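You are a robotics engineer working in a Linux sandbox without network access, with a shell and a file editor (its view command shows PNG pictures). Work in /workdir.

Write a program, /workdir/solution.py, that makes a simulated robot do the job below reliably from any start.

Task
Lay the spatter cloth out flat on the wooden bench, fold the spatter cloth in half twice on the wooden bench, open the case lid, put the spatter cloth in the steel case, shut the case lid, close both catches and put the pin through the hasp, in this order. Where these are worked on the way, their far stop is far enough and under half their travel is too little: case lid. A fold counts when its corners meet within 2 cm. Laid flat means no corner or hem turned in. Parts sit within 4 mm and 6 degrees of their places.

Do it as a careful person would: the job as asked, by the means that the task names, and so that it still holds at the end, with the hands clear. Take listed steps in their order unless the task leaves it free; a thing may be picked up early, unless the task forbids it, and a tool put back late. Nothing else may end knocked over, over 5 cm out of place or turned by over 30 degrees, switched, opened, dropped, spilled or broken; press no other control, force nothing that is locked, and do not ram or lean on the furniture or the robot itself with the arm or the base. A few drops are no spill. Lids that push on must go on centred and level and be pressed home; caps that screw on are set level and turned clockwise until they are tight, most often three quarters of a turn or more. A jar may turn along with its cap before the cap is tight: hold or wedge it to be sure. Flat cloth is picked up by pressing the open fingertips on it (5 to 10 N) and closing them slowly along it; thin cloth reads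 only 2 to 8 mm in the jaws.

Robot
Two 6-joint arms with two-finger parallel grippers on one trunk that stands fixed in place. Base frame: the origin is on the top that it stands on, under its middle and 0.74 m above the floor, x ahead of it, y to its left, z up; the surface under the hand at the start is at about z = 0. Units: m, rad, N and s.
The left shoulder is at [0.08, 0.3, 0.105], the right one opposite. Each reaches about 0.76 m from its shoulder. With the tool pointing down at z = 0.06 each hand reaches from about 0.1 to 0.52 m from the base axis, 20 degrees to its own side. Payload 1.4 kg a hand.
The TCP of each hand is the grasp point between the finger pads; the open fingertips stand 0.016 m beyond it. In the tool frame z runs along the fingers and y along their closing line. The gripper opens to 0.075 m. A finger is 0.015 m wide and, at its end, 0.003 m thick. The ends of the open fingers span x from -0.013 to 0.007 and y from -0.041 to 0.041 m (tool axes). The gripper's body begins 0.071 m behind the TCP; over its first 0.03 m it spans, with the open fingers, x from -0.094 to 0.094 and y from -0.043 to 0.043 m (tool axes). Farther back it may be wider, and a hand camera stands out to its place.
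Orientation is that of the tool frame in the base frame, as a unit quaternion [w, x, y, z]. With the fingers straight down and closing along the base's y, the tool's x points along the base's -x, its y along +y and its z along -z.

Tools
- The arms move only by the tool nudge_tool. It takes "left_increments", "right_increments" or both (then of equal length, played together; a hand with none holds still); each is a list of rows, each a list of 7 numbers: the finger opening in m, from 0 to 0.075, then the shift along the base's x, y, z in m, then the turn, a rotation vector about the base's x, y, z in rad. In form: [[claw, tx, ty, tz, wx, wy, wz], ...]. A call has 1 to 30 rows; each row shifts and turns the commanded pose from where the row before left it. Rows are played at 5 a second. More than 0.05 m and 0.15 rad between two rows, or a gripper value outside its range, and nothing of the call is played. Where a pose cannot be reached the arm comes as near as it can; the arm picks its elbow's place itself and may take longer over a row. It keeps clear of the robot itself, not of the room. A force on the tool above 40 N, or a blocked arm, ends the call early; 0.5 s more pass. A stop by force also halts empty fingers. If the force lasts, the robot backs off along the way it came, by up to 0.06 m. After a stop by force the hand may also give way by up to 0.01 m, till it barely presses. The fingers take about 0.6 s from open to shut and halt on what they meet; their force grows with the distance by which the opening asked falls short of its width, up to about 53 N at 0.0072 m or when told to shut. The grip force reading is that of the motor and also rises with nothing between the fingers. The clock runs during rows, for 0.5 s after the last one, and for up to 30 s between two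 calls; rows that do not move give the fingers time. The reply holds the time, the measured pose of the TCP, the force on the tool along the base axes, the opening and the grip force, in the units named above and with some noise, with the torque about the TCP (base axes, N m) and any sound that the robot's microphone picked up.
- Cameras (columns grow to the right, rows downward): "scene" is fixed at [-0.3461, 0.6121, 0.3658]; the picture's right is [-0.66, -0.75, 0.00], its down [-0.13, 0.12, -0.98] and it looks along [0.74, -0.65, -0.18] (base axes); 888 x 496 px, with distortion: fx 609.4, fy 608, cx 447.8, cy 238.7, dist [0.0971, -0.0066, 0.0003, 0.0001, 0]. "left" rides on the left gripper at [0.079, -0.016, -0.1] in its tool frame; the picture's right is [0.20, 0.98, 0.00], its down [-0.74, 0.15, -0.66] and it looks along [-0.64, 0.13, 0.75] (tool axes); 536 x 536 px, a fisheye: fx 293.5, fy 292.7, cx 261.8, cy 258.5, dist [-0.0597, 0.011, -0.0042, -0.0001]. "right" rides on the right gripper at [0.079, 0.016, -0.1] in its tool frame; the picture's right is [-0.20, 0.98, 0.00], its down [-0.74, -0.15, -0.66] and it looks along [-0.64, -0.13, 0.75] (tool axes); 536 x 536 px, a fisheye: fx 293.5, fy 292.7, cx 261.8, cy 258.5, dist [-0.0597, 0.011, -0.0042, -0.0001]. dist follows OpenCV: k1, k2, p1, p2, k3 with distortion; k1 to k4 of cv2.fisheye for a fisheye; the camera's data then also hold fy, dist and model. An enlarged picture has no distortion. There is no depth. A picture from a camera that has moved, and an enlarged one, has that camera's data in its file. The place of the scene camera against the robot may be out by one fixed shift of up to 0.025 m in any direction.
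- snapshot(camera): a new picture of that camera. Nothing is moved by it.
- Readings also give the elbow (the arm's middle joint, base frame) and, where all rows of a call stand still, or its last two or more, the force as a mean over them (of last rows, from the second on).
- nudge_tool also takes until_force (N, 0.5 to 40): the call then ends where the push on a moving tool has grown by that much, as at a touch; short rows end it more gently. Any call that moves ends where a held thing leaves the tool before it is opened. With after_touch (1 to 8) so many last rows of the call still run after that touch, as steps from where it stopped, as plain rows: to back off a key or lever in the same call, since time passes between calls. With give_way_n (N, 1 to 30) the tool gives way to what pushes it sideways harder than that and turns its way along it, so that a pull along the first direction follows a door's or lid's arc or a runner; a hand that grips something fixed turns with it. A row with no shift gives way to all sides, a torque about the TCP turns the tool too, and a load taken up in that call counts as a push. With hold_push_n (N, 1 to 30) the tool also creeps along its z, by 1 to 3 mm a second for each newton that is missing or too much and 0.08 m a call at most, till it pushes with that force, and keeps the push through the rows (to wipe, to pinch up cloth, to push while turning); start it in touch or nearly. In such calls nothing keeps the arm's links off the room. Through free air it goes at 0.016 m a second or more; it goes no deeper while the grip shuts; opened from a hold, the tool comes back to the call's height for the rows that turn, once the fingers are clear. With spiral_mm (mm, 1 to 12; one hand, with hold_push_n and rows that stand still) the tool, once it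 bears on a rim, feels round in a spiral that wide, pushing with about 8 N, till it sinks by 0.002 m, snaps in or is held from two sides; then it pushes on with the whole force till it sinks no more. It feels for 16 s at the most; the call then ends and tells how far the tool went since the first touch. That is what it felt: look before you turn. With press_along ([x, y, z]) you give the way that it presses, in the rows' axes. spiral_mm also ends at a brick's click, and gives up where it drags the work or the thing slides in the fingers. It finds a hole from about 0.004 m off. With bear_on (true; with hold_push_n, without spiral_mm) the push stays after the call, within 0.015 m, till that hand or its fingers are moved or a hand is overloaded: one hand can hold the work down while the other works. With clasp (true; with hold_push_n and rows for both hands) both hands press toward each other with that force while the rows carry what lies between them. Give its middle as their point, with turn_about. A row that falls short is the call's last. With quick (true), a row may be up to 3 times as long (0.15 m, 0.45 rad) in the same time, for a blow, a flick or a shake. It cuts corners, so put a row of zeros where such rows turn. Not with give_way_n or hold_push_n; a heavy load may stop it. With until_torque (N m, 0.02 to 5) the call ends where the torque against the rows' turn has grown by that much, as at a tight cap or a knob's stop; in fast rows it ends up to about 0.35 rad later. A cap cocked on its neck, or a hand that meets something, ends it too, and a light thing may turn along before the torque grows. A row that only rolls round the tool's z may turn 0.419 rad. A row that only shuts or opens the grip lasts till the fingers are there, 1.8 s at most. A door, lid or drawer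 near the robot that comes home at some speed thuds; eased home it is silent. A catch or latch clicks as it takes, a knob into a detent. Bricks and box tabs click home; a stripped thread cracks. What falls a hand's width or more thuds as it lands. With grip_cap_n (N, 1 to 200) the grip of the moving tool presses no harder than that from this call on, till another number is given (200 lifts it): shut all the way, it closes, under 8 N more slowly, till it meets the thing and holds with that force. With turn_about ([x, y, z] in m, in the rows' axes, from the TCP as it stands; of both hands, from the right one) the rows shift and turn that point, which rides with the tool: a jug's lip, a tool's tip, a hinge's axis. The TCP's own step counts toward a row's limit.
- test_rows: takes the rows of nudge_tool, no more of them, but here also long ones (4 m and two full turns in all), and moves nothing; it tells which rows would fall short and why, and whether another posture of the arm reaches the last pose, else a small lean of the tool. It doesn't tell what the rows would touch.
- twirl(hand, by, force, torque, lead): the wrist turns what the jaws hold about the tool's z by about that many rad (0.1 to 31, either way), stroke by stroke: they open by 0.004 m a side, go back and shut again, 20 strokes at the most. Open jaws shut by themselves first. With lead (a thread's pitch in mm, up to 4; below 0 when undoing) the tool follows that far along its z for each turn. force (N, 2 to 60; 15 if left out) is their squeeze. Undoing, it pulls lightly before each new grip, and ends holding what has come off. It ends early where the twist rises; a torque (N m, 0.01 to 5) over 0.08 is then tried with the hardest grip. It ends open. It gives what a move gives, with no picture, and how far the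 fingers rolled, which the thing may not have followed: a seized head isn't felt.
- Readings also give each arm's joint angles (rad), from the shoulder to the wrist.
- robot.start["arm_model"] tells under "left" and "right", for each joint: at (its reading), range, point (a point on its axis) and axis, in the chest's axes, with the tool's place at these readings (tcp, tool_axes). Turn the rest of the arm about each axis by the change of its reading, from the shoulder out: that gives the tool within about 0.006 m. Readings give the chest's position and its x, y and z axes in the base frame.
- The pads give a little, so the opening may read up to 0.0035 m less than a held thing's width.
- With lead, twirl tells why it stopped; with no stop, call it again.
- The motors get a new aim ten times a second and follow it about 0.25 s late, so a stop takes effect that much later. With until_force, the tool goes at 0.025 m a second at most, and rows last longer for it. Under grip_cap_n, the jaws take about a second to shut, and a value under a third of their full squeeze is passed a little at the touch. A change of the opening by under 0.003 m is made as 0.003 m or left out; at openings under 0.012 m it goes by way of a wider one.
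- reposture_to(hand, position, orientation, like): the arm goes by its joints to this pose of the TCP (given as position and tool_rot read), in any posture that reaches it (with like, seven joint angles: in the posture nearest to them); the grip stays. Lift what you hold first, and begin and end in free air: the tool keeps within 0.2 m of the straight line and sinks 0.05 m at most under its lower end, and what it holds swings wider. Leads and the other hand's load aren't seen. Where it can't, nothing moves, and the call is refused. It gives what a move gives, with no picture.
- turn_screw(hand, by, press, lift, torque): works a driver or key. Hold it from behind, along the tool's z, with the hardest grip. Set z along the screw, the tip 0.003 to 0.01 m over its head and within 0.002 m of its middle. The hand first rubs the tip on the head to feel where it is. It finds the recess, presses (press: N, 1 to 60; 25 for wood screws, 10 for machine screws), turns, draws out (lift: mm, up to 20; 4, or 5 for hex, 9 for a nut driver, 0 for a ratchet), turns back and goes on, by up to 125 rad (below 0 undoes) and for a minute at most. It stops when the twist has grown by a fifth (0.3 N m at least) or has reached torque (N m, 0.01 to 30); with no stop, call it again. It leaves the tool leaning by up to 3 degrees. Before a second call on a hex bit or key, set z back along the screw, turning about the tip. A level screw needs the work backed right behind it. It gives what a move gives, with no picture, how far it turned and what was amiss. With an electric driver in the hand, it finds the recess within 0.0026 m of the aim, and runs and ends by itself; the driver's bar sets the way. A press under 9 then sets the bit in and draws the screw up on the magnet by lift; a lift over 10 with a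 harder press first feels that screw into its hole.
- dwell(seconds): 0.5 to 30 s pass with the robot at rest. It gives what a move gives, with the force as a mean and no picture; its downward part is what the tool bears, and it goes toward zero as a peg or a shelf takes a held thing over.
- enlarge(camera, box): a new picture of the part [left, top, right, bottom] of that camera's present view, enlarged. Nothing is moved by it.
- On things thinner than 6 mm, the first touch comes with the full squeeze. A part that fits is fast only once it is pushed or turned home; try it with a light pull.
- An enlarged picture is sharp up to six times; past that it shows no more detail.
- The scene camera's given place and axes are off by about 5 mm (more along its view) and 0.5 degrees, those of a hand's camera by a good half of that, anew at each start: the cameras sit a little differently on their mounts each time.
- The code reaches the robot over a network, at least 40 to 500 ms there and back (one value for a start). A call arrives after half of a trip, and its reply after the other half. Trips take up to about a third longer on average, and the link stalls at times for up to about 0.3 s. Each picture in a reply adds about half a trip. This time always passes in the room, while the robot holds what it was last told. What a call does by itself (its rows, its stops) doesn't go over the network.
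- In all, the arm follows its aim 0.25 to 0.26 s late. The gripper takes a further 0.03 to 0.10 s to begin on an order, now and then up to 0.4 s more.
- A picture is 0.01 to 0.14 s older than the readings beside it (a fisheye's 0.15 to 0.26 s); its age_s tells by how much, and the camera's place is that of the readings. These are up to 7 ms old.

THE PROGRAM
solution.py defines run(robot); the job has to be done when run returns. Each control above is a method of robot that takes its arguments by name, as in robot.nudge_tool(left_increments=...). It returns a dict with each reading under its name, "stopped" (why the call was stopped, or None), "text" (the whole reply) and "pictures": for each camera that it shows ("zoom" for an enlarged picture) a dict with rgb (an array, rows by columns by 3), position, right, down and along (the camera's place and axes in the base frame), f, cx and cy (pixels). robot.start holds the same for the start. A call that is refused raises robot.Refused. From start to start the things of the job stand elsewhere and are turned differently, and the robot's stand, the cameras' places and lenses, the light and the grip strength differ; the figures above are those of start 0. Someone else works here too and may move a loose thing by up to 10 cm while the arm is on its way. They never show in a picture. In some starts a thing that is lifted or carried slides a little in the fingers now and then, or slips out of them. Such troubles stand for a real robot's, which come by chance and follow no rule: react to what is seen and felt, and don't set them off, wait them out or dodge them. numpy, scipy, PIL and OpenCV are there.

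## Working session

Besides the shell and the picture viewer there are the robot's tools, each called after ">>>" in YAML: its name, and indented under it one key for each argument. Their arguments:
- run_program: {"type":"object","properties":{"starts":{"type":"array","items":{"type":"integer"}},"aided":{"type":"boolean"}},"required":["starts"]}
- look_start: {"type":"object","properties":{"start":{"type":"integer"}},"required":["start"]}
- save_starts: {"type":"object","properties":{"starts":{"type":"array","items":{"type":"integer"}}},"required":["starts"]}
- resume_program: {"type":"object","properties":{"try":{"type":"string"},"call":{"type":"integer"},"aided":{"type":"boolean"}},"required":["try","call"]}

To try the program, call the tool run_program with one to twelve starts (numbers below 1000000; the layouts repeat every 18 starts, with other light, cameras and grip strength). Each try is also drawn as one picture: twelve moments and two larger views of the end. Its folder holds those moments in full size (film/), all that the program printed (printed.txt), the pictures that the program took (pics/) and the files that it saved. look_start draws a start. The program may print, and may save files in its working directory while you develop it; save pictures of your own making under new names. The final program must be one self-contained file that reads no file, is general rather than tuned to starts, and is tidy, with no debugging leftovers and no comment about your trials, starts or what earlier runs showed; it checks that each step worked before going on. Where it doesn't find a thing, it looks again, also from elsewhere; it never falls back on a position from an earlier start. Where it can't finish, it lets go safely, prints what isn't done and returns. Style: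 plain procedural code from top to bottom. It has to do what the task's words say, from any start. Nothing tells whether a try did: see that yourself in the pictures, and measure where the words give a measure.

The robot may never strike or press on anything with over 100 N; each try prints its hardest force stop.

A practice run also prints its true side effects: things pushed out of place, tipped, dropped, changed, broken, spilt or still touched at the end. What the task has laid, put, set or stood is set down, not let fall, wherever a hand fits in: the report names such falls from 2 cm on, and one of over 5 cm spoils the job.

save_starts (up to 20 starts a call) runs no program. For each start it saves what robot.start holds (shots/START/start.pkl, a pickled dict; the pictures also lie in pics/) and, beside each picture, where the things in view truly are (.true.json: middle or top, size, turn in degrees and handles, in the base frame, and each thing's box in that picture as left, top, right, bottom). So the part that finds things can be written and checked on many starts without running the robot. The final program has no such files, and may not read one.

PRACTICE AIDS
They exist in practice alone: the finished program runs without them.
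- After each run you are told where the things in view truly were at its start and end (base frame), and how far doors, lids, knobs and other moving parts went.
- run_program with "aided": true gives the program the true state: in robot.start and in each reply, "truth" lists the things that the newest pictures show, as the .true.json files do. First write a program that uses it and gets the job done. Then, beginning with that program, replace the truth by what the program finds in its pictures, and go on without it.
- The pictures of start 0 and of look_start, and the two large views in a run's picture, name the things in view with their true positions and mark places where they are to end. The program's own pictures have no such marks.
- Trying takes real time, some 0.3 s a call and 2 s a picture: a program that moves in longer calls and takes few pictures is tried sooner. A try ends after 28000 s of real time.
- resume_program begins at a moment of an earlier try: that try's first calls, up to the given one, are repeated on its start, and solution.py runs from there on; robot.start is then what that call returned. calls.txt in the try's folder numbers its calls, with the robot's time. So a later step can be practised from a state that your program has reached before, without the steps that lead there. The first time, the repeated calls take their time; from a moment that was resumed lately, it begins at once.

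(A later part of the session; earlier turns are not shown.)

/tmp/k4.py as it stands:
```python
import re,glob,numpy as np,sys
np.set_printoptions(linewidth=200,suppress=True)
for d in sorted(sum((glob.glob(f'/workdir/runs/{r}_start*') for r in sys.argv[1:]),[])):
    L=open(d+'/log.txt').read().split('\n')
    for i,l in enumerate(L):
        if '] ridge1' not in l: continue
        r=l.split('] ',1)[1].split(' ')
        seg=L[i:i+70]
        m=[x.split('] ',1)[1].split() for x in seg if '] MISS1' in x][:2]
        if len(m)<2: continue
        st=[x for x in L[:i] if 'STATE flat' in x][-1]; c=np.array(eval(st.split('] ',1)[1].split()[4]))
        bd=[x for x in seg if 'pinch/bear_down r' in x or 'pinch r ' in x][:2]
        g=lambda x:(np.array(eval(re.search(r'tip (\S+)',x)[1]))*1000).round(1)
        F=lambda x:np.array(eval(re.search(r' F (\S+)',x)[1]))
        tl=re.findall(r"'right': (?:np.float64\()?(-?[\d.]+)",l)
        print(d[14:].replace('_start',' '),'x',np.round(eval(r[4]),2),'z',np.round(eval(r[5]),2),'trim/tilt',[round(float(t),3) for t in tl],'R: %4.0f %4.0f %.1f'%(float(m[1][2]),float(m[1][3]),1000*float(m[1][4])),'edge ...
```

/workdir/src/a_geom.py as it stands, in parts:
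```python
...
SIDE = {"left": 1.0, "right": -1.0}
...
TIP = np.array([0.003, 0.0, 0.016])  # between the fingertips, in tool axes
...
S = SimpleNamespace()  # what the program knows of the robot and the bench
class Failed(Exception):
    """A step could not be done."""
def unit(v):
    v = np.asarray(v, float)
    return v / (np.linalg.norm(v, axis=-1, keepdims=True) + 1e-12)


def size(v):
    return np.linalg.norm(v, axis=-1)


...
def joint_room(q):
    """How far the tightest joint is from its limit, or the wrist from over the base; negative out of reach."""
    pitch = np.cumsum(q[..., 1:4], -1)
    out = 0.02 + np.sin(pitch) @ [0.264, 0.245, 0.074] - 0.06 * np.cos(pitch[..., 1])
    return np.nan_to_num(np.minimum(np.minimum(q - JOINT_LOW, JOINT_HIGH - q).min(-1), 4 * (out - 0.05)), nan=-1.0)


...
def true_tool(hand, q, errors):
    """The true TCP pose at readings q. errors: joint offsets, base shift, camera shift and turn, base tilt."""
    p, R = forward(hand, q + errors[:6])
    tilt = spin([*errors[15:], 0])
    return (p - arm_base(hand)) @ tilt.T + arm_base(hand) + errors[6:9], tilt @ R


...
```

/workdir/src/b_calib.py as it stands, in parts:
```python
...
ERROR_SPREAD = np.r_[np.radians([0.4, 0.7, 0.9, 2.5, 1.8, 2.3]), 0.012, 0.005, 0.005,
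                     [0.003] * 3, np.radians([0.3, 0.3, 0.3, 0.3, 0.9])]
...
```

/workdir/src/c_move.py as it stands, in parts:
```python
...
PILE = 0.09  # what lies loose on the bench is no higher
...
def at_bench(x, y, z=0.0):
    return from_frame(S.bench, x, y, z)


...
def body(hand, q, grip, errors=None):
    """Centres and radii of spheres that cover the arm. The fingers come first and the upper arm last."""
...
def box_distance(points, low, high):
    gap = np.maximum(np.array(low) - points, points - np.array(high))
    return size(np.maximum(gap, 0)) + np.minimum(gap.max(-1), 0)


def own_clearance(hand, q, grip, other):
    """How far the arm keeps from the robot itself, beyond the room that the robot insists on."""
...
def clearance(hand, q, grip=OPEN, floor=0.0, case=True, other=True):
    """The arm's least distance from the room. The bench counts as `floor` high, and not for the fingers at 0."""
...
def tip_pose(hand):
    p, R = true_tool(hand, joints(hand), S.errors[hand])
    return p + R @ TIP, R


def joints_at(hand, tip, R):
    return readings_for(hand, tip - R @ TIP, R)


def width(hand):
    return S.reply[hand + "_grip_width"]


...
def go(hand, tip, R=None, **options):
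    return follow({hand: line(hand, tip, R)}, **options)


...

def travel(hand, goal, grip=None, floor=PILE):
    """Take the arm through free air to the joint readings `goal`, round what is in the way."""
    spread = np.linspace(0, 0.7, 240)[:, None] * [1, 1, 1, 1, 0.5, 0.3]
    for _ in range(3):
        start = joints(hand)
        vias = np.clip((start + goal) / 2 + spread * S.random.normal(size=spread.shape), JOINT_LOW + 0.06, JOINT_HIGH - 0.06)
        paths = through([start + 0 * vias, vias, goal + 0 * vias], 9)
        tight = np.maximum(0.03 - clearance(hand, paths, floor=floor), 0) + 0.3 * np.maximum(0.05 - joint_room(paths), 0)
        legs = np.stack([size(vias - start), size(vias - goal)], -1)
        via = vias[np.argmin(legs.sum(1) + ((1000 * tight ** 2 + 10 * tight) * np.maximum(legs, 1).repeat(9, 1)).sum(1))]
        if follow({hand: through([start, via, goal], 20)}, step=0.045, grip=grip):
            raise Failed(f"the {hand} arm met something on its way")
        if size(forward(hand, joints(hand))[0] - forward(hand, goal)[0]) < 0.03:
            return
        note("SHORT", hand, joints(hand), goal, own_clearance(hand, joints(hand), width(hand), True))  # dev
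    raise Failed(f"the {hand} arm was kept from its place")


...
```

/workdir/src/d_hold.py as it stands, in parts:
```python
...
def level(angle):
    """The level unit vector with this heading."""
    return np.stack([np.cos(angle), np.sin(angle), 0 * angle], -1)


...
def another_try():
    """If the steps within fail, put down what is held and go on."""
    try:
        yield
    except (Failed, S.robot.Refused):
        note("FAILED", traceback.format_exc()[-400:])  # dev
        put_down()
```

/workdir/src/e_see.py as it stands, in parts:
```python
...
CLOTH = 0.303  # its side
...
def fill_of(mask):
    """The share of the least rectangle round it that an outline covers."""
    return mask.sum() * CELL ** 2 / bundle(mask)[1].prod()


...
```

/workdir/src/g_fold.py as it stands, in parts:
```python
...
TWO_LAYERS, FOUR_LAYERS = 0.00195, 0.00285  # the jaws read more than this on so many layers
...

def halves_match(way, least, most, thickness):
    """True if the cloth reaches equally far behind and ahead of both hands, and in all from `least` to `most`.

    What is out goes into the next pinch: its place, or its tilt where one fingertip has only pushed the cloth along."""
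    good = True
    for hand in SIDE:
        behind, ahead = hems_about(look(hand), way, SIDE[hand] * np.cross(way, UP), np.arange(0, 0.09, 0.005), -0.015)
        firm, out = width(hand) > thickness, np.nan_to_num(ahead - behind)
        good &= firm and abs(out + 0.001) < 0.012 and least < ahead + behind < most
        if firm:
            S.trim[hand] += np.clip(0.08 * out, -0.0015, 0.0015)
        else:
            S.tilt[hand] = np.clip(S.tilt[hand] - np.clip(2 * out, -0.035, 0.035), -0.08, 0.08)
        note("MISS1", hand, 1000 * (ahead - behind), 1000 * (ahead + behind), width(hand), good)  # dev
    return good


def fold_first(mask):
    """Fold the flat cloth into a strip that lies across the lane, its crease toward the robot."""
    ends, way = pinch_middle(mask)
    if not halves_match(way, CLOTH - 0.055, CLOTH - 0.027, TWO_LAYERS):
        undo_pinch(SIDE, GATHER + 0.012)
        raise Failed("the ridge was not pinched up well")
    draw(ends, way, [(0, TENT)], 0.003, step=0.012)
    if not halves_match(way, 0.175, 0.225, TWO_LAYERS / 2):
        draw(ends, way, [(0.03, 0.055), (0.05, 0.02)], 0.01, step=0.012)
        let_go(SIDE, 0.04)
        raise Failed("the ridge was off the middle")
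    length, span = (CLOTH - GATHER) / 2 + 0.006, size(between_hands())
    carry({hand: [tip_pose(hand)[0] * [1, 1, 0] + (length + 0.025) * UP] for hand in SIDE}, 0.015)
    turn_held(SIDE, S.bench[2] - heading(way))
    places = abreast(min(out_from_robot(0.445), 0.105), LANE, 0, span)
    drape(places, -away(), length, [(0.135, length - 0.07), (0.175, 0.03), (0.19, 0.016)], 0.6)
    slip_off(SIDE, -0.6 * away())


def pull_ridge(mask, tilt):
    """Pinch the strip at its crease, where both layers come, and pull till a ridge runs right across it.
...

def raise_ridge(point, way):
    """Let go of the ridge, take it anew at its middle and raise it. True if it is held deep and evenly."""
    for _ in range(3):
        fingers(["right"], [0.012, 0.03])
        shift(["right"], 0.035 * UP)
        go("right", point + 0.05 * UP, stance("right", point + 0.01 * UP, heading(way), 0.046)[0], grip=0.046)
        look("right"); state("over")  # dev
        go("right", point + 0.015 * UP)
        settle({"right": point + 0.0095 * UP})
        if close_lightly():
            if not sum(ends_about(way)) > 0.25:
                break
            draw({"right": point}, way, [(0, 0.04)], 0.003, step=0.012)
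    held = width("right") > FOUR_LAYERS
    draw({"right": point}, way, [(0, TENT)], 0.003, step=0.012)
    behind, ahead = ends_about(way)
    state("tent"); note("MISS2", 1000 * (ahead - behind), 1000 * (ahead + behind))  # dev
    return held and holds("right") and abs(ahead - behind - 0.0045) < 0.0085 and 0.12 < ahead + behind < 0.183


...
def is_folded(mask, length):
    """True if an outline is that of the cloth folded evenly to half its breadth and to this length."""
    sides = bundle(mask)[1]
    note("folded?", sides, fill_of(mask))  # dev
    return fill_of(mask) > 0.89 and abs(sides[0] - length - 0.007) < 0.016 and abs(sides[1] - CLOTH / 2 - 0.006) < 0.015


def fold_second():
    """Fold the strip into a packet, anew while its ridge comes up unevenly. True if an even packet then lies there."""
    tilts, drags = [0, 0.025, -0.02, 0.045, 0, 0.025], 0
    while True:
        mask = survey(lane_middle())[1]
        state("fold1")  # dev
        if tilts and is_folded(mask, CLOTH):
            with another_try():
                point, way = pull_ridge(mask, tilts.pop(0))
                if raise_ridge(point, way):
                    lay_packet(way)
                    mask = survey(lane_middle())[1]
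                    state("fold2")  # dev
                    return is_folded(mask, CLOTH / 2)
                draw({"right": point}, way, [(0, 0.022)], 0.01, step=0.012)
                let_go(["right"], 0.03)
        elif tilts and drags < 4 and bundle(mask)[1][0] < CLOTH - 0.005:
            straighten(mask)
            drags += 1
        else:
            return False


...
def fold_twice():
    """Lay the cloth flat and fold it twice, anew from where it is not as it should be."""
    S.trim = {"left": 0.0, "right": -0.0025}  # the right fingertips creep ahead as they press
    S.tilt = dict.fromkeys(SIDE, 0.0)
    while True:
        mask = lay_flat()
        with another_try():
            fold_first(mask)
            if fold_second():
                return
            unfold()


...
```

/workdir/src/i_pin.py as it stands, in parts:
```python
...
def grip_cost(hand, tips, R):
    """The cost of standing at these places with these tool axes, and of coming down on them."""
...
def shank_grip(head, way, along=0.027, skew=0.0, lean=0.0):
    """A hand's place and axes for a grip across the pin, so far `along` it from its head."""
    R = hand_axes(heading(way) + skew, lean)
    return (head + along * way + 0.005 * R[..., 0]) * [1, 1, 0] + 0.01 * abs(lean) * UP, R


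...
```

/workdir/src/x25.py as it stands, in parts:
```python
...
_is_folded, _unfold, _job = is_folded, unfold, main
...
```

```bash
cd /workdir; cat src/f_flat.py; cat dev/mk.py; cat src/x25.py
```

```text
# ---------------------------------------------------------------- sliding the cloth on the bench

LANE = -0.33  # the middle line of the free bench, in the bench's frame


def out_from_robot(x):
    """The case frame's x for a place so far ahead of the robot."""
    return x - S.bench[0]


def away():
    return level(S.bench[2])


def plan_stroke(hand, run_up, start, end, shun=(0, 0, 0), other=False):
    """How the shut fingertips best slide from start to end, the hand leaning away from the direction `shun`.

    They come down so far ahead of the start as `run_up` says, and go back to it just above the bench."""
    share, landing = np.array([0, 0, 0, 0.33, 0.67, 1, 1]), start + run_up * unit(end - start)
    points = np.r_[[landing + HOVER * UP, landing], start + share[2:-1, None] * (end - start), [end + HOVER * UP]]
    best = np.zeros(5)
    for spread in (1, 0.4, 0.15):
        tries = best + np.linspace(0, spread, 150)[:, None] ** 0.5 * S.random.normal(size=(150, 5)) * [0.5, 0.3, 0.35, 0.2, 1.2]
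        lean, swing = (tries[:, [k]] + tries[:, [k + 1]] * (share - 0.5) for k in (0, 2))
        R = hand_axes(heading(points - arm_base(hand)), lean) @ turn(0, swing) @ turn(2, tries[:, 4:])
        q = joints_at(hand, points, R)
        cost = 2 + 2 * R[..., 2, 2] - 0.7 * R[..., 2] @ shun + 0.25 * (R[..., 0] @ unit(end - start)) ** 2
        cost = cost.mean(1) + strain(hand, q, 0, other=other).max(1) + 0.01 * tries[:, 4] ** 2
        best, path = tries[np.argmin(cost)], q[np.argmin(cost)]
    return SimpleNamespace(hand=hand, cost=cost.min(), whole=path, path=path[2:-1], landing=landing, start=start, end=end)


def set_on(stroke, push):
    """Press the shut fingertips on the start of a stroke."""
    hand, bench = stroke.hand, 0
    travel(hand, stroke.whole[0], grip=0)
    if size(stroke.landing - stroke.start) > 0:
        bear_down({hand: stroke.landing}, 3)
        bench = min(tip_pose(hand)[0][2], 0.007)
        ease([hand], bench + 0.012, 0.002)
    bear_down({hand: stroke.start + bench * UP}, push)


def slide(strokes, push):
    """Run the strokes, and go on by what the soft arms have stayed behind."""
    pressing = dict(hold_push_n=push, press_along=[0, 0, -1])
    if not follow({s.hand: through(s.path, 6) for s in strokes}, 0.012, **pressing):
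        lags = {s.hand: (s.end - tip_pose(s.hand)[0]) * [1, 1, 0] for s in strokes}
        play({hand: [[0, *unit(lag) * np.clip(size(lag) - 0.01, 0, 0.04) / 4, 0, 0, 0]] * 4 for hand, lag in lags.items()}, **pressing)


def lift_off(hands):
    shift(hands, 0.09 * UP, 0.04)


def drag(moves, run_up=0.0):
    """Press the cloth and slide it, with both hands at once if they can. moves: for each hand, start and end."""
    strokes, other = {}, False
    for hand in ("left", "right", "left") if len(moves) > 1 else moves:
        strokes[hand] = plan_stroke(hand, run_up, *moves[hand], other=other)
        other = strokes[hand].whole
    turns = [list(strokes.values())]
    if max(stroke.cost for stroke in turns[0]) > 3:
        turns = [[min((plan_stroke(hand, run_up, *move) for hand in SIDE), key=lambda stroke: stroke.cost)] for move in moves.values()]
    for strokes in turns:
        note("drag", *(x for s in strokes for x in (s.hand, s.cost, in_bench(s.start), in_bench(s.end))))  # dev
        if max(stroke.cost for stroke in strokes) <= 3:
            if len(strokes) == 1:
                park(OTHER[strokes[0].hand])
            for stroke in strokes[::-1]:
                set_on(stroke, 6)
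            slide(strokes, 6)
            lift_off([stroke.hand for stroke in strokes])


def turn_cloth(middle, to, angle, push=5):
    """Press the open fingertips on the middle of the cloth, and turn it as they slide it to another place."""
    share = np.linspace(0, 1, 25)
    points = middle + share[:, None] * (to - middle)
    R = hand_axes(heading(middle - arm_base("right")) + np.linspace(-0.8, 0.8, 9)[:, None] + (share - 0.5) * angle)
    paths = joints_at("right", points, R)
    costs = strain("right", paths, OPEN).max(1) + 0.01 * abs(paths[..., 5]).max(1)
    note("turn", angle, costs.min())  # dev
    if not costs.min() < 3:
        return drag({"right": (middle, to)})
    hover("right", middle + 0.02 * UP, R[np.argmin(costs), 0], OPEN)
    bear_down({"right": middle + 0.003 * UP}, push)
    follow({"right": paths[np.argmin(costs)]}, 0.012, hold_push_n=push, press_along=[0, 0, -1])
    lift_off(["right"])


def near_edge(hand):
    """The bench frame's x from which on a hand can pinch a corner at its side of the lane."""
    for x in out_from_robot(np.arange(0.15, 0.26, 0.01)):
        point = grip_place(hand, at_bench(x, LANE + SIDE[hand] * CLOTH / 2), S.bench[2])
        if stance(hand, point, S.bench[2], BITE + GAP, other=False)[1] < 0.15:
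            break
    return x


def push_back(corners):
    """Slide corners that lie too near the robot away from it. True if there were any."""
    short = {hand: S.near[hand] - in_bench(corner)[0] for hand, corner in corners.items()}
    if max(short.values()) < 0.01:
        return False
    starts = {hand: corner * [1, 1, 0] + 0.062 * away() + 0.03 * SIDE[hand] * np.cross(away(), UP)
              for hand, corner in corners.items() if short[hand] > -0.01}
    drag({hand: (start, start + (max(short.values()) + 0.012) * away()) for hand, start in starts.items()})
    return True


# ---------------------------------------------------------------- taking a hem and laying it down

INSET = 0.028  # from a corner to the grip, along the hem, if the hands have room; a nearer pinch curls the corner
BITE, GAP = 0.038, 0.012  # from the hem to the finger on the cloth, and to the finger on the bench
TUCK = 0.031  # how far the hem springs out from the fingertips when they open
HANG = 0.273  # how far the cloth hangs below them


def grip_place(hand, corner, way, inset=INSET):
    """Where a hand pinches a corner, closing along the heading `way` into the cloth."""
    return corner * [1, 1, 0] + (BITE - GAP) / 2 * level(way) + inset * level(way - SIDE[hand] * np.pi / 2)


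def is_bare(view, point):
    spots = square(point, 0.01)[None]
    return sample(view, wooden(view) * unhidden(view), spots).mean() > 0.7


def take_corners(ends, tilt):
    """Pinch two corners, each across its own hem as far as the arms allow. True if both are held."""
    square_on = heading(into_cloth({hand: end["point"] for hand, end in ends.items()}))
    S.inset = np.clip((size(ends["left"]["point"] - ends["right"]["point"]) - 0.205) / 2, 0.018, INSET)
    for share in (1, 0.6, 0.3, 0):
        ways = {hand: square_on + share * wrap(heading(end["inward"]) + SIDE[hand] * np.pi / 4 - square_on)
                for hand, end in ends.items()}
        points = {hand: grip_place(hand, end["point"], ways[hand], S.inset) for hand, end in ends.items()}
        axes, cost = stances(points, ways, BITE + GAP, dict.fromkeys(SIDE, tilt))
        if cost < 2:
            break
    note("take", cost, share, wrap(ways["left"] - square_on), wrap(ways["right"] - square_on))  # dev
    if cost > 4:
        return False
    for hand in ("right", "left"):
        hover(hand, points[hand], axes[hand], BITE + GAP)
    for hand, end in ends.items():
        view = look(hand)
        seen = corner_near(view, end["point"], end["inward"])
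        if seen is not None:
            points[hand] = grip_place(hand, seen[0], ways[hand], S.inset)
        elif is_bare(view, end["point"] + 0.03 * end["inward"]):
            return False
    if not pinch(points):
        let_go(SIDE)
        return False
    for hand in SIDE:
        turn_held([hand], S.bench[2] - ways[hand])
    return True


def hang(x):
    """Lift the held hem over the lane and draw it taut. Returns the places at x on the bench for the hands."""
    span = min(size(between_hands()) - 0.01, CLOTH - 2 * S.inset - 0.017)
    places = abreast(max(x, out_from_robot(0.31)), LANE, HANG + 0.03, span)
    carry({hand: [(tip_pose(hand)[0] + place) / 2 + 0.04 * UP, place] for hand, place in places.items()}, step=0.025)
    if all(map(holds, SIDE)):
        span = stretch(CLOTH - 2 * S.inset) - 0.004
    scene()  # dev
    return abreast(x, LANE, 0, span)


def draw(places, way, path, within=0.002, **options):
    """Take the hands through steps (ahead, height) from their places on the bench, and settle them at the last."""
    routes = {hand: [place + ahead * way + z * UP for ahead, z in path] for hand, place in places.items()}
    carry(routes, **options)
    settle({hand: route[-1] for hand, route in routes.items()}, within)


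def lay_sheet():
    """Hang the cloth by its held hem and lay it down toward the robot."""
    reach = out_from_robot(0.45 + 0.2 * max(S.bench[1] - 0.095, 0))
    places = hang(min(LEAFLET_X - 0.015, S.near["right"] + CLOTH, reach))
    draw(places, -away(), [(-0.02, HANG + 0.01)], 0.006)
    draw(places, -away(), [(-0.01, HANG - 0.016), (0.03, HANG - 0.04), (0.13, HANG - 0.11), (0.21, 0.072), (HANG, RELEASE)])
    let_go(SIDE)


def lay_lower_half():
    """Hang the cloth by its held hem and lay its lower half down away from the robot. Returns the start's places."""
    places = hang(min(out_from_robot(0.27), LEAFLET_X - 0.19))
    draw(places, away(), [(-0.018, HANG + 0.014)], 0.004, step=0.012)
    path = [(0.016, HANG - 0.014), (0.055, 0.235), (0.125, 0.18), (0.205, 0.092), (0.16, 0.082)]
    draw(places, away(), path, 0.006)
    return places


def swap_hems():
    """Lay the held cloth down so that its other hem lies nearest."""
    draw(lay_lower_half(), away(), [(0.125, 0.058), (0.112, RELEASE)], 0.006)
    let_go(SIDE)


# ---------------------------------------------------------------- laying the cloth flat

PATIENCE = 1500  # by this time on the clock the cloth is given up


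def near_ends(corners, mask):
    """The cloth's near left and near right corner; where none is seen, the rim's outermost point there."""
    rim, options = rim_of(mask), {}
    for hand, side in SIDE.items():
        inward = level(S.bench[2] - side * np.pi / 4)
        outermost = dict(point=rim[np.argmin(rim @ inward)], inward=inward, doubt=4.5, rough=1, seen=False)
        options[hand] = [dict(end, cost=end["doubt"] + (end["point"] - outermost["point"]) @ inward / 0.03 - 2 * end["inward"] @ inward)
                         for end in [outermost] + [dict(corner, seen=True) for corner in corners] if end["inward"] @ inward > 0.35]
    pairs = [(left, right) for left in options["left"] for right in options["right"]]
    return dict(zip(SIDE, min(pairs, key=lambda pair: pair[0]["cost"] + pair[1]["cost"] + 9 * (
        pair[0]["inward"] @ pair[1]["inward"] < -0.7) + 20 * (size(pair[0]["point"] - pair[1]["point"]) < 0.09))))


def hems_between(corners, mask):
    """How doubtful it is that a whole hem lies straight between two corners, and these; the surest first."""
    hems, rim = [], rim_of(mask)
    for pair in itertools.permutations(corners, 2):
        ends = {hand: corner["point"] for hand, corner in zip(SIDE, pair)}
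        way = into_cloth(ends)
        askew = [wrap(heading(corner["inward"]) - heading(way) + side * np.pi / 4) for corner, side in zip(pair, (1, -1))]
        short, bulge = CLOTH - size(ends["right"] - ends["left"]), -((rim - ends["left"]) @ way).min()
        hems.append((pair[0]["doubt"] + pair[1]["doubt"] + abs(np.array(askew)).sum() / 0.3 + max(short / 0.03, -short / 0.008)
                     + bulge / 0.015, ends))
    return sorted(hems, key=lambda hem: hem[0])


def best_hem(corners, mask, just_laid, hangs):
    """By how much the cloth must turn for the hem that is best to take to face the robot; None if none is seen.

    The more `hangs` have been in vain since the last turn, the sooner it is a side hem."""
    options = []
    for doubt, ends in hems_between(corners, mask):
        angle = wrap(S.bench[2] - heading(into_cloth(ends)))
        note("hem", doubt, angle, *map(truth_of, ends.values())) if doubt < 18 else 0  # dev
        if doubt < 14:
            options.append((doubt + min(2.5, 6.5 - 2 * hangs) * abs(np.sin(angle)) + (0.5 if just_laid else -1.5) * np.cos(angle), angle))
    return min(options)[1] if options else None


def pull_out(ends):
    """Draw the two near corners toward the robot and apart."""
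    moves = {}
    for hand, end in ends.items():
        start = end["point"] * [1, 1, 0] + (0.014 if end["seen"] and end["rough"] > 0.05 else 0.021) * end["inward"]
        x = in_bench(start)[0]
        x = min(x, np.clip(x - 0.035, S.near[hand] + 0.015, S.near["right"] + 0.035))
        moves[hand] = start, at_bench(x, LANE + SIDE[hand] * 0.131), end["inward"]
    drag(moves, 0.03)


def is_flat(mask):
    """True if an outline is that of the whole cloth, out to each corner."""
    corners = outer_corners(mask)
    sides, diagonals = size(corners - np.roll(corners, 1, 0)), size(corners[:2] - corners[2:])
    note("flat?", spread_of(mask), sides, diagonals)  # dev
    return spread_of(mask) > 0.955 and sides.min() > 0.925 * CLOTH and diagonals.min() > 0.945 * np.sqrt(2) * CLOTH


def lane_middle():
    return at_bench(out_from_robot(0.315), LANE)


def turn_heap(views, mask):
    """Turn the heap so that a corner of it points to the near left or the near right. Returns a new survey."""
    corners = sure_corners(views)
    aim = S.bench[2] + np.pi / 4 - (heading(corners[0]["inward"]) if corners else 0)
    to_turn = 1.7 + wrap(aim - 1.7, np.pi / 2)
    for _ in range(3):
        if to_turn < 0.55:
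            break
        turn_cloth(middle_of(mask), lane_middle(), min(1.15 * to_turn, 2.3))
        before, (views, mask) = mask, survey(lane_middle())
        to_turn -= turn_between(before, mask)
        state("turned"); note("to_turn", to_turn)  # dev
    return views, mask


def take_near_corners(views, mask):
    """Draw out the two corners that lie nearest and pinch them. Returns if both are held, and if they lay clean."""
    pulls, missed, tilts = 0, False, [0, 0, 0.05, -0.03, 0.05]
    while tilts and not is_flat(mask):
        ends = near_ends(sure_corners(views), mask)
        span = size(ends["left"]["point"] - ends["right"]["point"])
        note("ends", span, *(x for e in ends.values() for x in (truth_of(e["point"]), e["doubt"], e["rough"])))  # dev
        clean = span > 0.27 and max(end["rough"] for end in ends.values()) < 0.07
        unsure = span < 0.25 or not all(end["seen"] for end in ends.values())
        if missed or not clean and pulls < 1 + (spread_of(mask) < 0.8) * (int(span < 0.285) + unsure):
            pull_out(ends)
            pulls, missed = pulls + 1, False
        else:
            tilt = tilts.pop(0)
            if len(tilts) < 2 or not push_back({hand: end["point"] for hand, end in ends.items()}):
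                missed = not take_corners(ends, tilt)
                if not missed:
                    return True, clean
        views, mask = survey(middle_of(mask))
        state("near")  # dev
    return False, False


def lay_flat():
    """Hang the cloth by two corners and lay it down, till it lies flat. Returns its outline."""
    lays, hangs, turns = 0, 0, 0
    for attempt in itertools.count():
        if S.reply["clock"] > PATIENCE:
            raise Failed("the cloth does not come to lie as it should")
        views, mask = survey(lane_middle())
        state("flat")  # dev
        if is_flat(mask):
            return mask
        turned_in = lays > 0 and spread_of(mask) < 0.9 and fill_of(mask) > 0.93
        angle = best_hem(sure_corners(views), mask, lays > 0, hangs) if attempt and not turned_in else None
        if angle is None and spread_of(mask) < 0.42 and not attempt % 4:
            views, mask = turn_heap(views, mask)
        elif angle is not None and 0.55 < abs(angle) < 2.5 and turns < 3:
            turn_cloth(middle_of(mask), lane_middle(), np.clip(2 * angle, -2.3, 2.3))
            lays, hangs, turns = 0, 0, turns + 1
            continue
        turns, swap = 0, lays > 0 if angle is None else abs(angle) >= 2.5
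        with another_try():
            held, clean = take_near_corners(views, mask)
            swap = lays > 1 or turned_in or swap and not clean
            note("SWAP" if swap else "LAY", held, clean)  # dev
            if held:
                swap_hems() if swap else lay_sheet()
                lays, hangs = 0 if swap else lays + 1, hangs + 1
# mk.py [experiment [RUN]] : dev build (with the saved states of that run, for resumes) ; mk.py final : the plain program
import sys,pickle,glob,re,zlib,base64
src=''.join(open(f).read() for f in sorted(glob.glob('/workdir/src/[a-z]_*.py')))
if sys.argv[1:]==['final']:
    src=''.join(l for l in src.splitlines(True) if not l.rstrip().endswith('# dev'))
else:
    src+=open('/workdir/src/dev.py').read()
    if len(sys.argv)>1: src+=open(f'/workdir/src/{sys.argv[1]}.py').read()
    saved={}
    for run in sys.argv[2:]:
        for d in glob.glob(f'/workdir/runs/{int(run):03d}_*'):
            L=pickle.load(open(d+'/log.pkl','rb')); s=int(re.search(r'start(\d+)',d).group(1))
            v=[v for v in L['views'] if v.get('model')=='fisheye']
            sc=[u['position'] for u in L['views'] if not u.get('hand')]
            if 'case0' not in L:
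                import numpy as np
                L['case0']=np.array({0:(.37,.095),3:(.37,.045),4:(.42,.095),6:(.42,.095),10:(.42,.095),7:(.42,.045),12:(.42,.045),8:(.32,.145),16:(.32,.145),9:(.37,.095),13:(.37,.145),17:(.32,.195)}.get(s%18,(.32,.095))+(0,)); L['state']=dict(errors=L['state']['errors'],bench=L['state']['case'])
            if v: saved[s]=dict(scene=sc[0] if sc else saved.get(s,{}).get('scene',[9,9,9]),state=L['state'],case0=L['case0'],q=[u['q'].round(4).tolist() for u in v]+saved.get(s,{}).get('q',[]))
    if saved: src+=f"\nSAVED={base64.b64encode(zlib.compress(pickle.dumps(saved)))!r}\n"
open('/workdir/solution.py','w').write(src)


def spread4():
    c = true_corners(); return size(c[:, None] - c).max()
_is_folded, _unfold, _job = is_folded, unfold, main
def is_folded(mask, length):
    own = _is_folded(mask, length); c = true_corners(); d = np.sort(size(c[:, None] - c), 1)
    note('JUDGE', 'strip' if length > .2 else 'packet', own, 1000 * (d[:, 1].max() if length > .2 else spread4()))
    return own
def unfold():
    note('UNFOLD'); _unfold()
def main(robot):
    global LIMIT
    LIMIT = 1200
    _job(robot); note('END')
```

```bash
cd /workdir; python3 /tmp/k4.py 051 2>&1 | cut -c1-220; cat /tmp/g.py | head -60; cat /tmp/s13.py | head -40
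```

```text
051 218 x [ 0.07 -1.    0.05] z [ 0.   -0.05 -1.  ] trim/tilt [-0.003, 0.0] R:  -11  264 2.3 edge y -474 [ -43.2 -457.2   12.2] F[ 0.  -0.5  0.6] [ -45.7 -458.1    2.4] F[-0.5  1.4  8.4]
051 220 x [-0.03 -1.    0.05] z [-0.   -0.05 -1.  ] trim/tilt [-0.003, 0.0] R:   28  303 0.0 edge y -476 [-134.8 -457.    11.5] F[-0.9  0.6  0.7] [-135.8 -458.1    1.1] F[-0.3  1.8  6.8]
051 220 x [-0.03 -1.    0.05] z [-0.04 -0.05 -1.  ] trim/tilt [-0.003, -0.035] R:  -11  252 2.3 edge y -479 [-132.6 -461.7   12.2] F[-0.3  1.2 -0.5] [-132.  -464.3    0.7] F[-1.1  1.9  8.1]
051 221 x [-0.09 -0.99  0.05] z [-0.   -0.05 -1.  ] trim/tilt [-0.003, 0.0] R:   29  296 0.0 edge y -487 [ -52.9 -469.4   11.8] F[ 0.6 -0.2  1.9] [ -52.9 -470.1    2.5] F[0.8 2.3 7.8]
051 221 x [-0.09 -0.99  0.05] z [-0.04 -0.05 -1.  ] trim/tilt [-0.003, -0.035] R:  -20  310 0.0 edge y -484 [ -54.3 -467.6   11.8] F[-0.2  0.4  1.1] [ -55.2 -467.5    2.7] F[-1.   0.3  8.3]
051 221 x [-0.03 -1.    0.05] z [-0.   -0.05 -1.  ] trim/tilt [-0.003, 0.0] R:   36  307 0.0 edge y -484 [ -50.9 -467.5   12.5] F[0.1 0.  1.5] [ -51.1 -468.8    2.4] F[0.2 1.2 7.7]
051 221 x [-0.01 -1.    0.05] z [-0.04 -0.05 -1.  ] trim/tilt [-0.003, -0.035] R:   -6  261 2.3 edge y -482 [ -47.4 -466.2   13.5] F[0.4 0.1 0.8] [ -46.  -469.5    2.6] F[-1.4  1.3  8.4]
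051 224 x [-0.01 -0.98 -0.2 ] z [ 0.    0.2  -0.98] trim/tilt [-0.003, 0.0] R:   32  299 0.0 edge y -484 [ -68.5 -465.    11.6] F[-0.5  0.5  0.1] [ -68.5 -466.4    2.3] F[-0.6  1.   8.9]
051 224 x [-0.02 -0.97 -0.25] z [-0.03  0.25 -0.97] trim/tilt [-0.003, -0.035] R:   -6  260 2.2 edge y -482 [ -67.6 -464.9   12. ] F[0.9 1.3 0.8] [ -71.9 -466.3    2.6] F[-1.6  1.   7.3]
051 225 x [ 0.03 -1.    0.05] z [ 0.   -0.05 -1.  ] trim/tilt [-0.003, 0.0] R:  -15  258 2.4 edge y -481 [ -76.8 -465.1   12.3] F[-0.7  0.6  0. ] [ -78.4 -464.1    0.5] F[-1.3  0.6  7.9]
051 225 x [ 0.02 -1.    0.05] z [ 0.   -0.05 -1.  ] trim/tilt [-0.004, 0.0] R:  -13  258 2.6 edge y -484 [ -77.2 -467.1   13.2] F[-0.3  0.5  0.5] [ -74.6 -467.8    0.9] F[-1.   1.6  8.2]
051 225 x [ 0.01 -1.    0.05] z [ 0.   -0.05 -1.  ] trim/tilt [-0.005, 0.0] R:  -10  252 2.4 edge y -478 [ -82.4 -461.3   13. ] F[0.9 0.2 1.7] [ -82.5 -462.4    1.3] F[-1.6  1.4  7.1]
051 226 x [ 0.   -1.    0.05] z [ 0.   -0.05 -1.  ] trim/tilt [-0.003, 0.0] R:    3  262 2.2 edge y -476 [-134.7 -456.3   12.5] F[ 0.2 -0.2  0.9] [-135.7 -457.6   -1.4] F[-0.1  1.6  8. ]
051 227 x [ 0.02 -1.    0.05] z [ 0.   -0.05 -1.  ] trim/tilt [-0.003, 0.0] R:   17  303 0.0 edge y -482 [ -40.8 -464.    12.1] F[ 1.  -0.6  1.6] [ -42.  -466.6    1.2] F[0.5 1.  6.8]
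051 227 x [ 0.03 -1.    0.05] z [-0.03 -0.05 -1.  ] trim/tilt [-0.003, -0.035] R:  -11  255 2.4 edge y -486 [ -40.2 -470.3   12.5] F[0.  1.6 1.3] [ -39.6 -471.6    1.2] F[-1.  1.  8.]
051 229 x [-0.02 -1.   -0.  ] z [ 0.  0. -1.] trim/tilt [-0.003, 0.0] R:    1  264 2.5 edge y -467 [ -79.8 -447.9   11.8] F[ 0.6 -0.6  0.5] [ -81.5 -450.1    1.1] F[0.7 1.  8. ]
051 230 x [-0.07 -1.   -0.05] z [ 0.    0.05 -1.  ] trim/tilt [-0.003, 0.0] R:   48  298 0.0 edge y -462 [ -64.9 -443.8   12.4] F[-0.7  0.1  0.9] [ -68.4 -444.6    1.4] F[0.3 1.5 7.6]
051 230 x [-0.07 -1.   -0.  ] z [-0.03  0.   -1.  ] trim/tilt [-0.003, -0.035] R:  -14  260 2.3 edge y -474 [ -69.5 -455.7   12.8] F[-1.   0.2  0.1] [ -66.4 -458.4    1.1] F[-1.   2.9  8.6]
051 230 x [-0.07 -1.    0.05] z [-0.04 -0.05 -1.  ] trim/tilt [-0.004, -0.035] R:   -5  266 2.2 edge y -478 [ -60.3 -460.6   13.1] F[0.  0.9 2. ] [ -61.1 -461.3    1.2] F[-1.9  0.8  8.6]
051 231 x [-0.05 -1.    0.05] z [-0.   -0.05 -1.  ] trim/tilt [-0.003, 0.0] R:   -4  257 2.3 edge y -480 [ -55.7 -466.3   11.8] F[ 0.4 -0.3  1.2] [ -56.2 -467.3    1.9] F[-1.6  1.1  8.7]
051 231 x [-0.   -1.    0.05] z [-0.   -0.05 -1.  ] trim/tilt [-0.003, 0.0] R:   -4  263 2.3 edge y -478 [ -53.8 -465.6   12.2] F[0.  1.2 0.8] [ -54.7 -466.     2.4] F[-0.8  2.1  7. ]
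051 231 x [-0.02 -1.    0.05] z [-0.   -0.05 -1.  ] trim/tilt [-0.003, 0.0] R:   -0  259 2.3 edge y -477 [ -54.  -463.7   10.9] F[-0.6  1.1  1.8] [ -54.9 -465.5    2.1] F[-0.2  2.2  7.5]
051 232 x [ 0.   -1.   -0.05] z [-0.    0.05 -1.  ] trim/tilt [-0.003, 0.0] R:   -1  262 2.2 edge y -480 [ -53.  -459.9   11.9] F[0.  0.4 0.1] [ -52.2 -460.5    2.5] F[-1.   1.4  7.6]
051 233 x [-0.01 -0.97 -0.25] z [ 0.    0.25 -0.97] trim/tilt [-0.003, 0.0] R:   -4  252 2.2 edge y -476 [ -55.6 -457.    13.6] F[1.4 0.3 0.7] [ -57.2 -457.7    0.5] F[-1.3 -0.2  8.4]
exec(open('/workdir/dev/fake.py').read().split("if __name__")[0])
exec(compile(open('/workdir/solution.py').read(),'/workdir/solution.py','exec')); os.chdir('/tmp')
import re
cal=pickle.load(open('/workdir/dev/cal2.pkl','rb'))
for n in map(int,sys.argv[2:]):
    TXT.clear(); f=Fake(n); f.truth.append(dict(name='steel case',top=[*CS[n],0],yaw=0)); D.case0=None; robot=Proxy(f); begin(robot); D.start=n
    S.case=S.bench=np.array([*CS[n],0.]); S.errors={h:np.array(cal[n if n in cal else 0][h]) for h in SIDE}
    for h in SIDE: park(h)
    S.near={h:near_edge(h) for h in SIDE}
    t=time.time()
    try: exec(open(sys.argv[1]).read())
    except Exception: traceback.print_exc()
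    print(n,'sim',round(f.t),'cpu',round(time.time()-t))
    for l in TXT:
        if '    ' not in l[:32] and not re.search('view|span|pinched|corner_near|bottom|STATE|pin\\?',l): print(re.sub(r'^\[[^]]*\]','',l)[:150])
_w=width
def width(h): return max(_w(h),.004)
def pin_seen(h,p): return p
pin=SimpleNamespace(head=at_bench(-.075,-.18,.0075),way=level(.14))
heads, ways = pin_places([max(-0.19, out_from_robot(0.14))], [-0.08, -0.04, 0])
move_pin(pin, heads, ways, np.maximum(ways @ away(), 0))
print([l[-150:] for l in TXT if 'move_pin/shift' in l])
ends={h:dict(point=at_bench(-.12,LANE+SIDE[h]*.125),inward=level(-SIDE[h]*np.pi/4),seen=True,rough=0) for h in SIDE}
def is_bare(*a): return False
def corner_near(*a): return None
print(take_corners(ends,0),S.inset); lay_sheet()
```

```bash
cd /workdir; mkdir -p src/old/r051; cp src/[a-z]_*.py src/old/r051/; python3 - <<'EOF'
import re
def sub(f,a,b):
    s=open(f).read(); assert s.count(a)==1,(f,a,s.count(a)); open(f,'w').write(s.replace(a,b))
g='src/g_fold.py'
sub(g,'''def halves_match(way, least, most, thickness):
    """True if the cloth reaches equally far behind and ahead of both hands, and in all from `least` to `most`.
''','''def halves_match(way, within, least, most, thickness):
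    """True if the cloth reaches as far behind both hands as ahead, `within` so much, and in all from `least` to `most`.
''')
sub(g,'abs(out + 0.001) < 0.012 and least','abs(out + 0.001) < within and least')
sub(g,'halves_match(way, CLOTH - 0.055, CLOTH - 0.027, TWO_LAYERS)','halves_match(way, 0.016, CLOTH - 0.055, CLOTH - 0.019, TWO_LAYERS)')
sub(g,'halves_match(way, 0.175, 0.225, TWO_LAYERS / 2)','halves_match(way, 0.012, 0.165, 0.225, TWO_LAYERS / 2)')
sub(g,'''    S.trim = {"left": 0.0, "right": -0.0025}  # the right fingertips creep ahead as they press
    S.tilt = dict.fromkeys(SIDE, 0.0)
''','''    S.trim = {"left": 0.0, "right": -0.0025}  # the right fingertips creep ahead as they press,
    S.tilt = {"left": 0.0, "right": -0.018}  # and the one ahead is unloaded
''')
sub(g,'''def raise_ridge(point, way):
    """Let go of the ridge, take it anew at its middle and raise it. True if it is held deep and evenly."""
''','''def raise_ridge(point, way, slack):
    """Let go of the ridge, take it anew at its middle and raise it. True if it is held deep, evenly and squarely."""
''')
sub(g,'and 0.12 < ahead + behind < 0.183','and 0.1575 - slack < ahead + behind < 0.183')
sub(g,'''def is_folded(mask, length):
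    """True if an outline is that of the cloth folded evenly to half its breadth and to this length."""
''','''def is_folded(mask, length, fill):
    """True if an outline is that of the cloth folded to half its breadth and this length, and fills its box so far."""
''')
sub(g,'return fill_of(mask) > 0.89 and abs','return fill_of(mask) > fill and abs')
sub(g,'''    tilts, drags = [0, 0.025, -0.02, 0.045, 0, 0.025], 0
''','''    tries, drags = [(0, 0), (0.025, 0), (-0.02, 0.002), (0.045, 0.004), (0, 0.007), (0.025, 0.01)], 0
''')
sub(g,'''        if tilts and is_folded(mask, CLOTH):
            with another_try():
                point, way = pull_ridge(mask, tilts.pop(0))
                if raise_ridge(point, way):
''','''        if tries and is_folded(mask, CLOTH, 0.89):
            tilt, slack = tries.pop(0)
            with another_try():
                point, way = pull_ridge(mask, tilt)
                if raise_ridge(point, way, slack):
''')
sub(g,'return is_folded(mask, CLOTH / 2)','return is_folded(mask, CLOTH / 2, 0.938)')
sub(g,'elif tilts and drags < 4','elif tries and drags < 4')
c='src/c_move.py'
sub(c,'''def travel(hand, goal, grip=None, floor=PILE):''','''def back_off(hand):
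    """Take the hand a little way straight to where it has the most room."""
    (tip, R), steps = tip_pose(hand), 0.06 * unit(S.random.uniform([-1, -1, 0], 1, (80, 3)))
    q = joints_at(hand, tip + np.linspace(0.1, 1, 6)[:, None, None] * steps, R)
    room = np.fmin(clearance(hand, q, width(hand)), 0.3 * joint_room(q))
    go(hand, tip + steps[np.argmax(room.mean(0) + room.min(0))], step=0.015)


def travel(hand, goal, grip=None, floor=PILE):''')
sub(c,'''width(hand), True))  # dev
    raise Failed(f"the {hand} arm was kept''','''width(hand), True))  # dev
        back_off(hand)
    raise Failed(f"the {hand} arm was kept''')
x='src/x25.py'
s=open(x).read().replace('def is_folded(mask, length):','def is_folded(mask, length, fill):').replace('_is_folded(mask, length)','_is_folded(mask, length, fill)'); open(x,'w').write(s)
EOF
grep -n "def joint_room" -A8 src/a_geom.py; grep -n "def readings_for" -A25 src/a_geom.py
cat > /tmp/s14.py <<'EOF'
S.errors={h:0*ERROR_SPREAD for h in SIDE}
for q in ([-2.037,0.056,2.183,1.365,-0.3612,0.642],[-2.086,0.119,2.178,1.374,-0.3792,0.672]):
    q=np.array(q); hand='left'
    p,R=true_tool(hand,q,S.errors[hand]); tip=p+R@TIP
    print('tip',tip,'z',R[:,2],'x',R[:,0],own_clearance(hand,q,.005,False),joint_room(q))
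    steps=0.06 * unit(S.random.uniform([-1, -1, 0], 1, (80, 3)))
    qq = joints_at(hand, tip + np.linspace(0.1, 1, 6)[:, None, None] * steps, R)
    room = np.fmin(clearance(hand, qq, .005), 0.3 * joint_room(qq))
    k=np.argmax(room.mean(0) + room.min(0)); print(steps[k],room[:,k],clearance(hand,qq[:,k],.005),clearance(hand,qq[-1,k]),qq[-1,k])
    c,r=body(hand,q,.005,np.zeros(9))
    own = size(c[:-4, None, :] - c[None, -4:-1, :]).min(-1) - r[-1] - 0.012-r[:-4]
    print('own',own[:-4].min(),own[:-4].argmin(),'trunk',(size(c[:-4,:2]) - np.where(c[:-4, 2] < 0.12, 0.062, 0.04)-r[:-4]).min(),'box',(box_distance(c[:-4], [0.025, .2, -1], [0.095, .4, 0.07]) - 0.017-r[:-4]).min())
pin=SimpleNamespace(head=at_bench(-0.2256,0.0799,.0075),way=level(np.radians(-161)))
grips = list(itertools.product((0.027, 0.036, 0), (0, np.pi, -0.5, 0.5, np.pi - 0.5, np.pi + 0.5), np.arange(-0.6, 0.61, 0.2)))
for hand in SIDE:
    firsts = [grip_cost(hand, *shank_grip(pin.head, pin.way, *g)) for g in grips]
    for k in np.argsort(firsts)[:6]:
        t,R=shank_grip(pin.head, pin.way, *grips[k]); q=joints_at(hand,t,R)
        c,r=body(hand,q,.03,np.zeros(9))
        print(hand,np.round(grips[k],3),round(float(firsts[k]),1),q.round(2),joint_room(q).round(2),clearance(hand,q,.03,other=False).round(4),'trunk',(size(c[:-4,:2]) - np.where(c[:-4, 2] < 0.12, 0.062, 0.04)-r[:-4]).min().round(4),'box',(box_distance(c[:-4], [0.025, .2, -1], [0.095, .4, 0.07]) - 0.017-r[:-4]).min().round(4))
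EOF
python3 dev/mk.py x25; python3 /tmp/g.py /tmp/s14.py 15 2>&1 | cut -c1-250
```

```text
95:def joint_room(q):
96-    """How far the tightest joint is from its limit, or the wrist from over the base; negative out of reach."""
97-    pitch = np.cumsum(q[..., 1:4], -1)
98-    out = 0.02 + np.sin(pitch) @ [0.264, 0.245, 0.074] - 0.06 * np.cos(pitch[..., 1])
99-    return np.nan_to_num(np.minimum(np.minimum(q - JOINT_LOW, JOINT_HIGH - q).min(-1), 4 * (out - 0.05)), nan=-1.0)
100-
101-
102-def read_joints(reply, hand):
103-    j, s = reply[hand + "_joint angles"], -SIDE[hand]
114:def readings_for(hand, p, R):
115-    """The joint readings at which the TCP truly has this pose."""
116-    errors = S.errors[hand]
117-    tilt = spin([*errors[15:], 0])
118-    return inverse(hand, (p - arm_base(hand) - errors[6:9]) @ tilt + arm_base(hand), tilt.T @ R) - errors[:6]
119-
120-
121-def true_camera(hand, q, errors):
122-    p, R = true_tool(hand, q, errors)
123-    s = SIDE[hand]
124-    along, right = unit([-0.643, 0.133 * s, 0.754]), unit([0.203 * s, 0.979, 0])
125-    down = unit(np.cross(along, right))
126-    mount = np.column_stack([np.cross(down, along), down, along])
127-    return p + R @ ([0.079, -0.0163 * s, -0.1002] + errors[9:12]), R @ spin(errors[12:15]) @ mount
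128-
129-
130-# ---------------------------------------------------------------- the cameras
131-
132-def to_pixels(view, X):
133-    """Pixels of points given in the camera's own axes."""
134-    r = np.hypot(X[..., 0], X[..., 1]) + 1e-12
135-    if view.get("model") == "fisheye":
136-        t = np.minimum(np.arctan2(r, X[..., 2]), 1.5)
137-        scale = t * np.polyval([*view["dist"][3::-1], 1], t * t) / r
138-    else:
139-        scale = 1 / np.maximum(X[..., 2], 1e-6)
tip [0.0845 0.1467 0.0707] z [ 0.5033  0.2139 -0.8372] x [0.7801 0.3042 0.5467] -0.0038965414068516807 0.17100000000000004
[-0.0516  0.023   0.0203] [-0.0003  0.0066  0.0142  0.0182  0.0151  0.0079] [-0.0003  0.0066  0.0142  0.0182  0.0164  0.0153] 0.005178278774016037 [-2.2736  0.0792  2.081   1.5096 -0.2483  0.4238]
own 0.05277513671481071 24 trunk -0.0038965414068516807 box 0.029334915708946738
tip [0.0807 0.1444 0.0672] z [ 0.5533  0.2259 -0.8018] x [0.7787 0.2015 0.5941] 0.0031571593160901884 0.16199999999999992
[-0.0586  0.0131  0.0008] [0.0065 0.0105 0.0155 0.0214 0.0205 0.019 ] [0.0065 0.0105 0.0155 0.0214 0.0205 0.019 ] -0.002206932077683705 [-2.3078  0.2202  2.0642  1.4492 -0.2608  0.4742]
own 0.056942039808579814 24 trunk 0.0031571593160901884 box 0.030464740891866314
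left [ 0.036  0.    -0.6  ] 48.1 [-2.19  0.2   2.35  1.1  -0.33  0.53] 0.31 -0.0041 trunk 0.0197 box -0.0041
left [ 0.027  0.    -0.6  ] 119.4 [-2.17  0.17  2.38  1.09 -0.35  0.55] 0.33 -0.0078 trunk 0.0129 box -0.0078
left [ 0.036  0.    -0.4  ] 140.3 [-2.11 -0.01  2.43  1.03 -0.25  0.66] 0.39 -0.0097 trunk 0.0207 box -0.0097
left [ 0.036  2.642 -0.6  ] 205.6 [-0.87  0.15  2.41  1.07  0.37 -0.61] 0.47 -0.0109 trunk 0.0863 box -0.0109
left [ 0.027  0.    -0.4  ] 270.0 [-2.08 -0.04  2.46  1.03 -0.26  0.69] 0.42 -0.0131 trunk 0.0147 box -0.0131
left [ 0.027  2.642 -0.6  ] 270.2 [-0.83  0.16  2.39  1.08  0.35 -0.57] 0.45 -0.0114 trunk 0.0936 box -0.0101
right [ 0.036  2.642 -0.6  ] 205.7 [ 1.27  0.89  1.2   1.15 -0.59  1.41] 0.39 -0.0109 trunk 0.0625 box -0.0109
right [ 0.027  2.642 -0.6  ] 270.3 [ 1.26  0.91  1.15  1.18 -0.59  1.39] 0.36 -0.0114 trunk 0.0647 box -0.0101
right [ 0.036 -0.5    0.6  ] 312.9 [ 1.42  0.78  1.17  1.18 -0.6  -1.55] 0.36 -0.0146 trunk 0.0296 box -0.0146
right [ 0.036  2.642 -0.4  ] 421.2 [ 1.33  0.83  1.21  1.14 -0.4   1.49] 0.4 -0.0162 trunk 0.0539 box -0.0162
right [ 0.027  2.642 -0.4  ] 431.3 [ 1.32  0.85  1.17  1.16 -0.4   1.48] 0.37 -0.0155 trunk 0.0553 box -0.0155
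right [ 0.     2.642 -0.4  ] 433.3 [ 1.27  0.94  1.01  1.25 -0.4   1.43] 0.28 -0.013 trunk 0.061 box -0.013
Traceback (most recent call last):
  File "/tmp/g.py", line 13, in <module>
    print(n,'sim',round(f.t),'cpu',round(time.time()-t))
                                   ~~~~~^^^^^^^^^^^^^^^
TypeError: type numpy.ndarray doesn't define __round__ method
```

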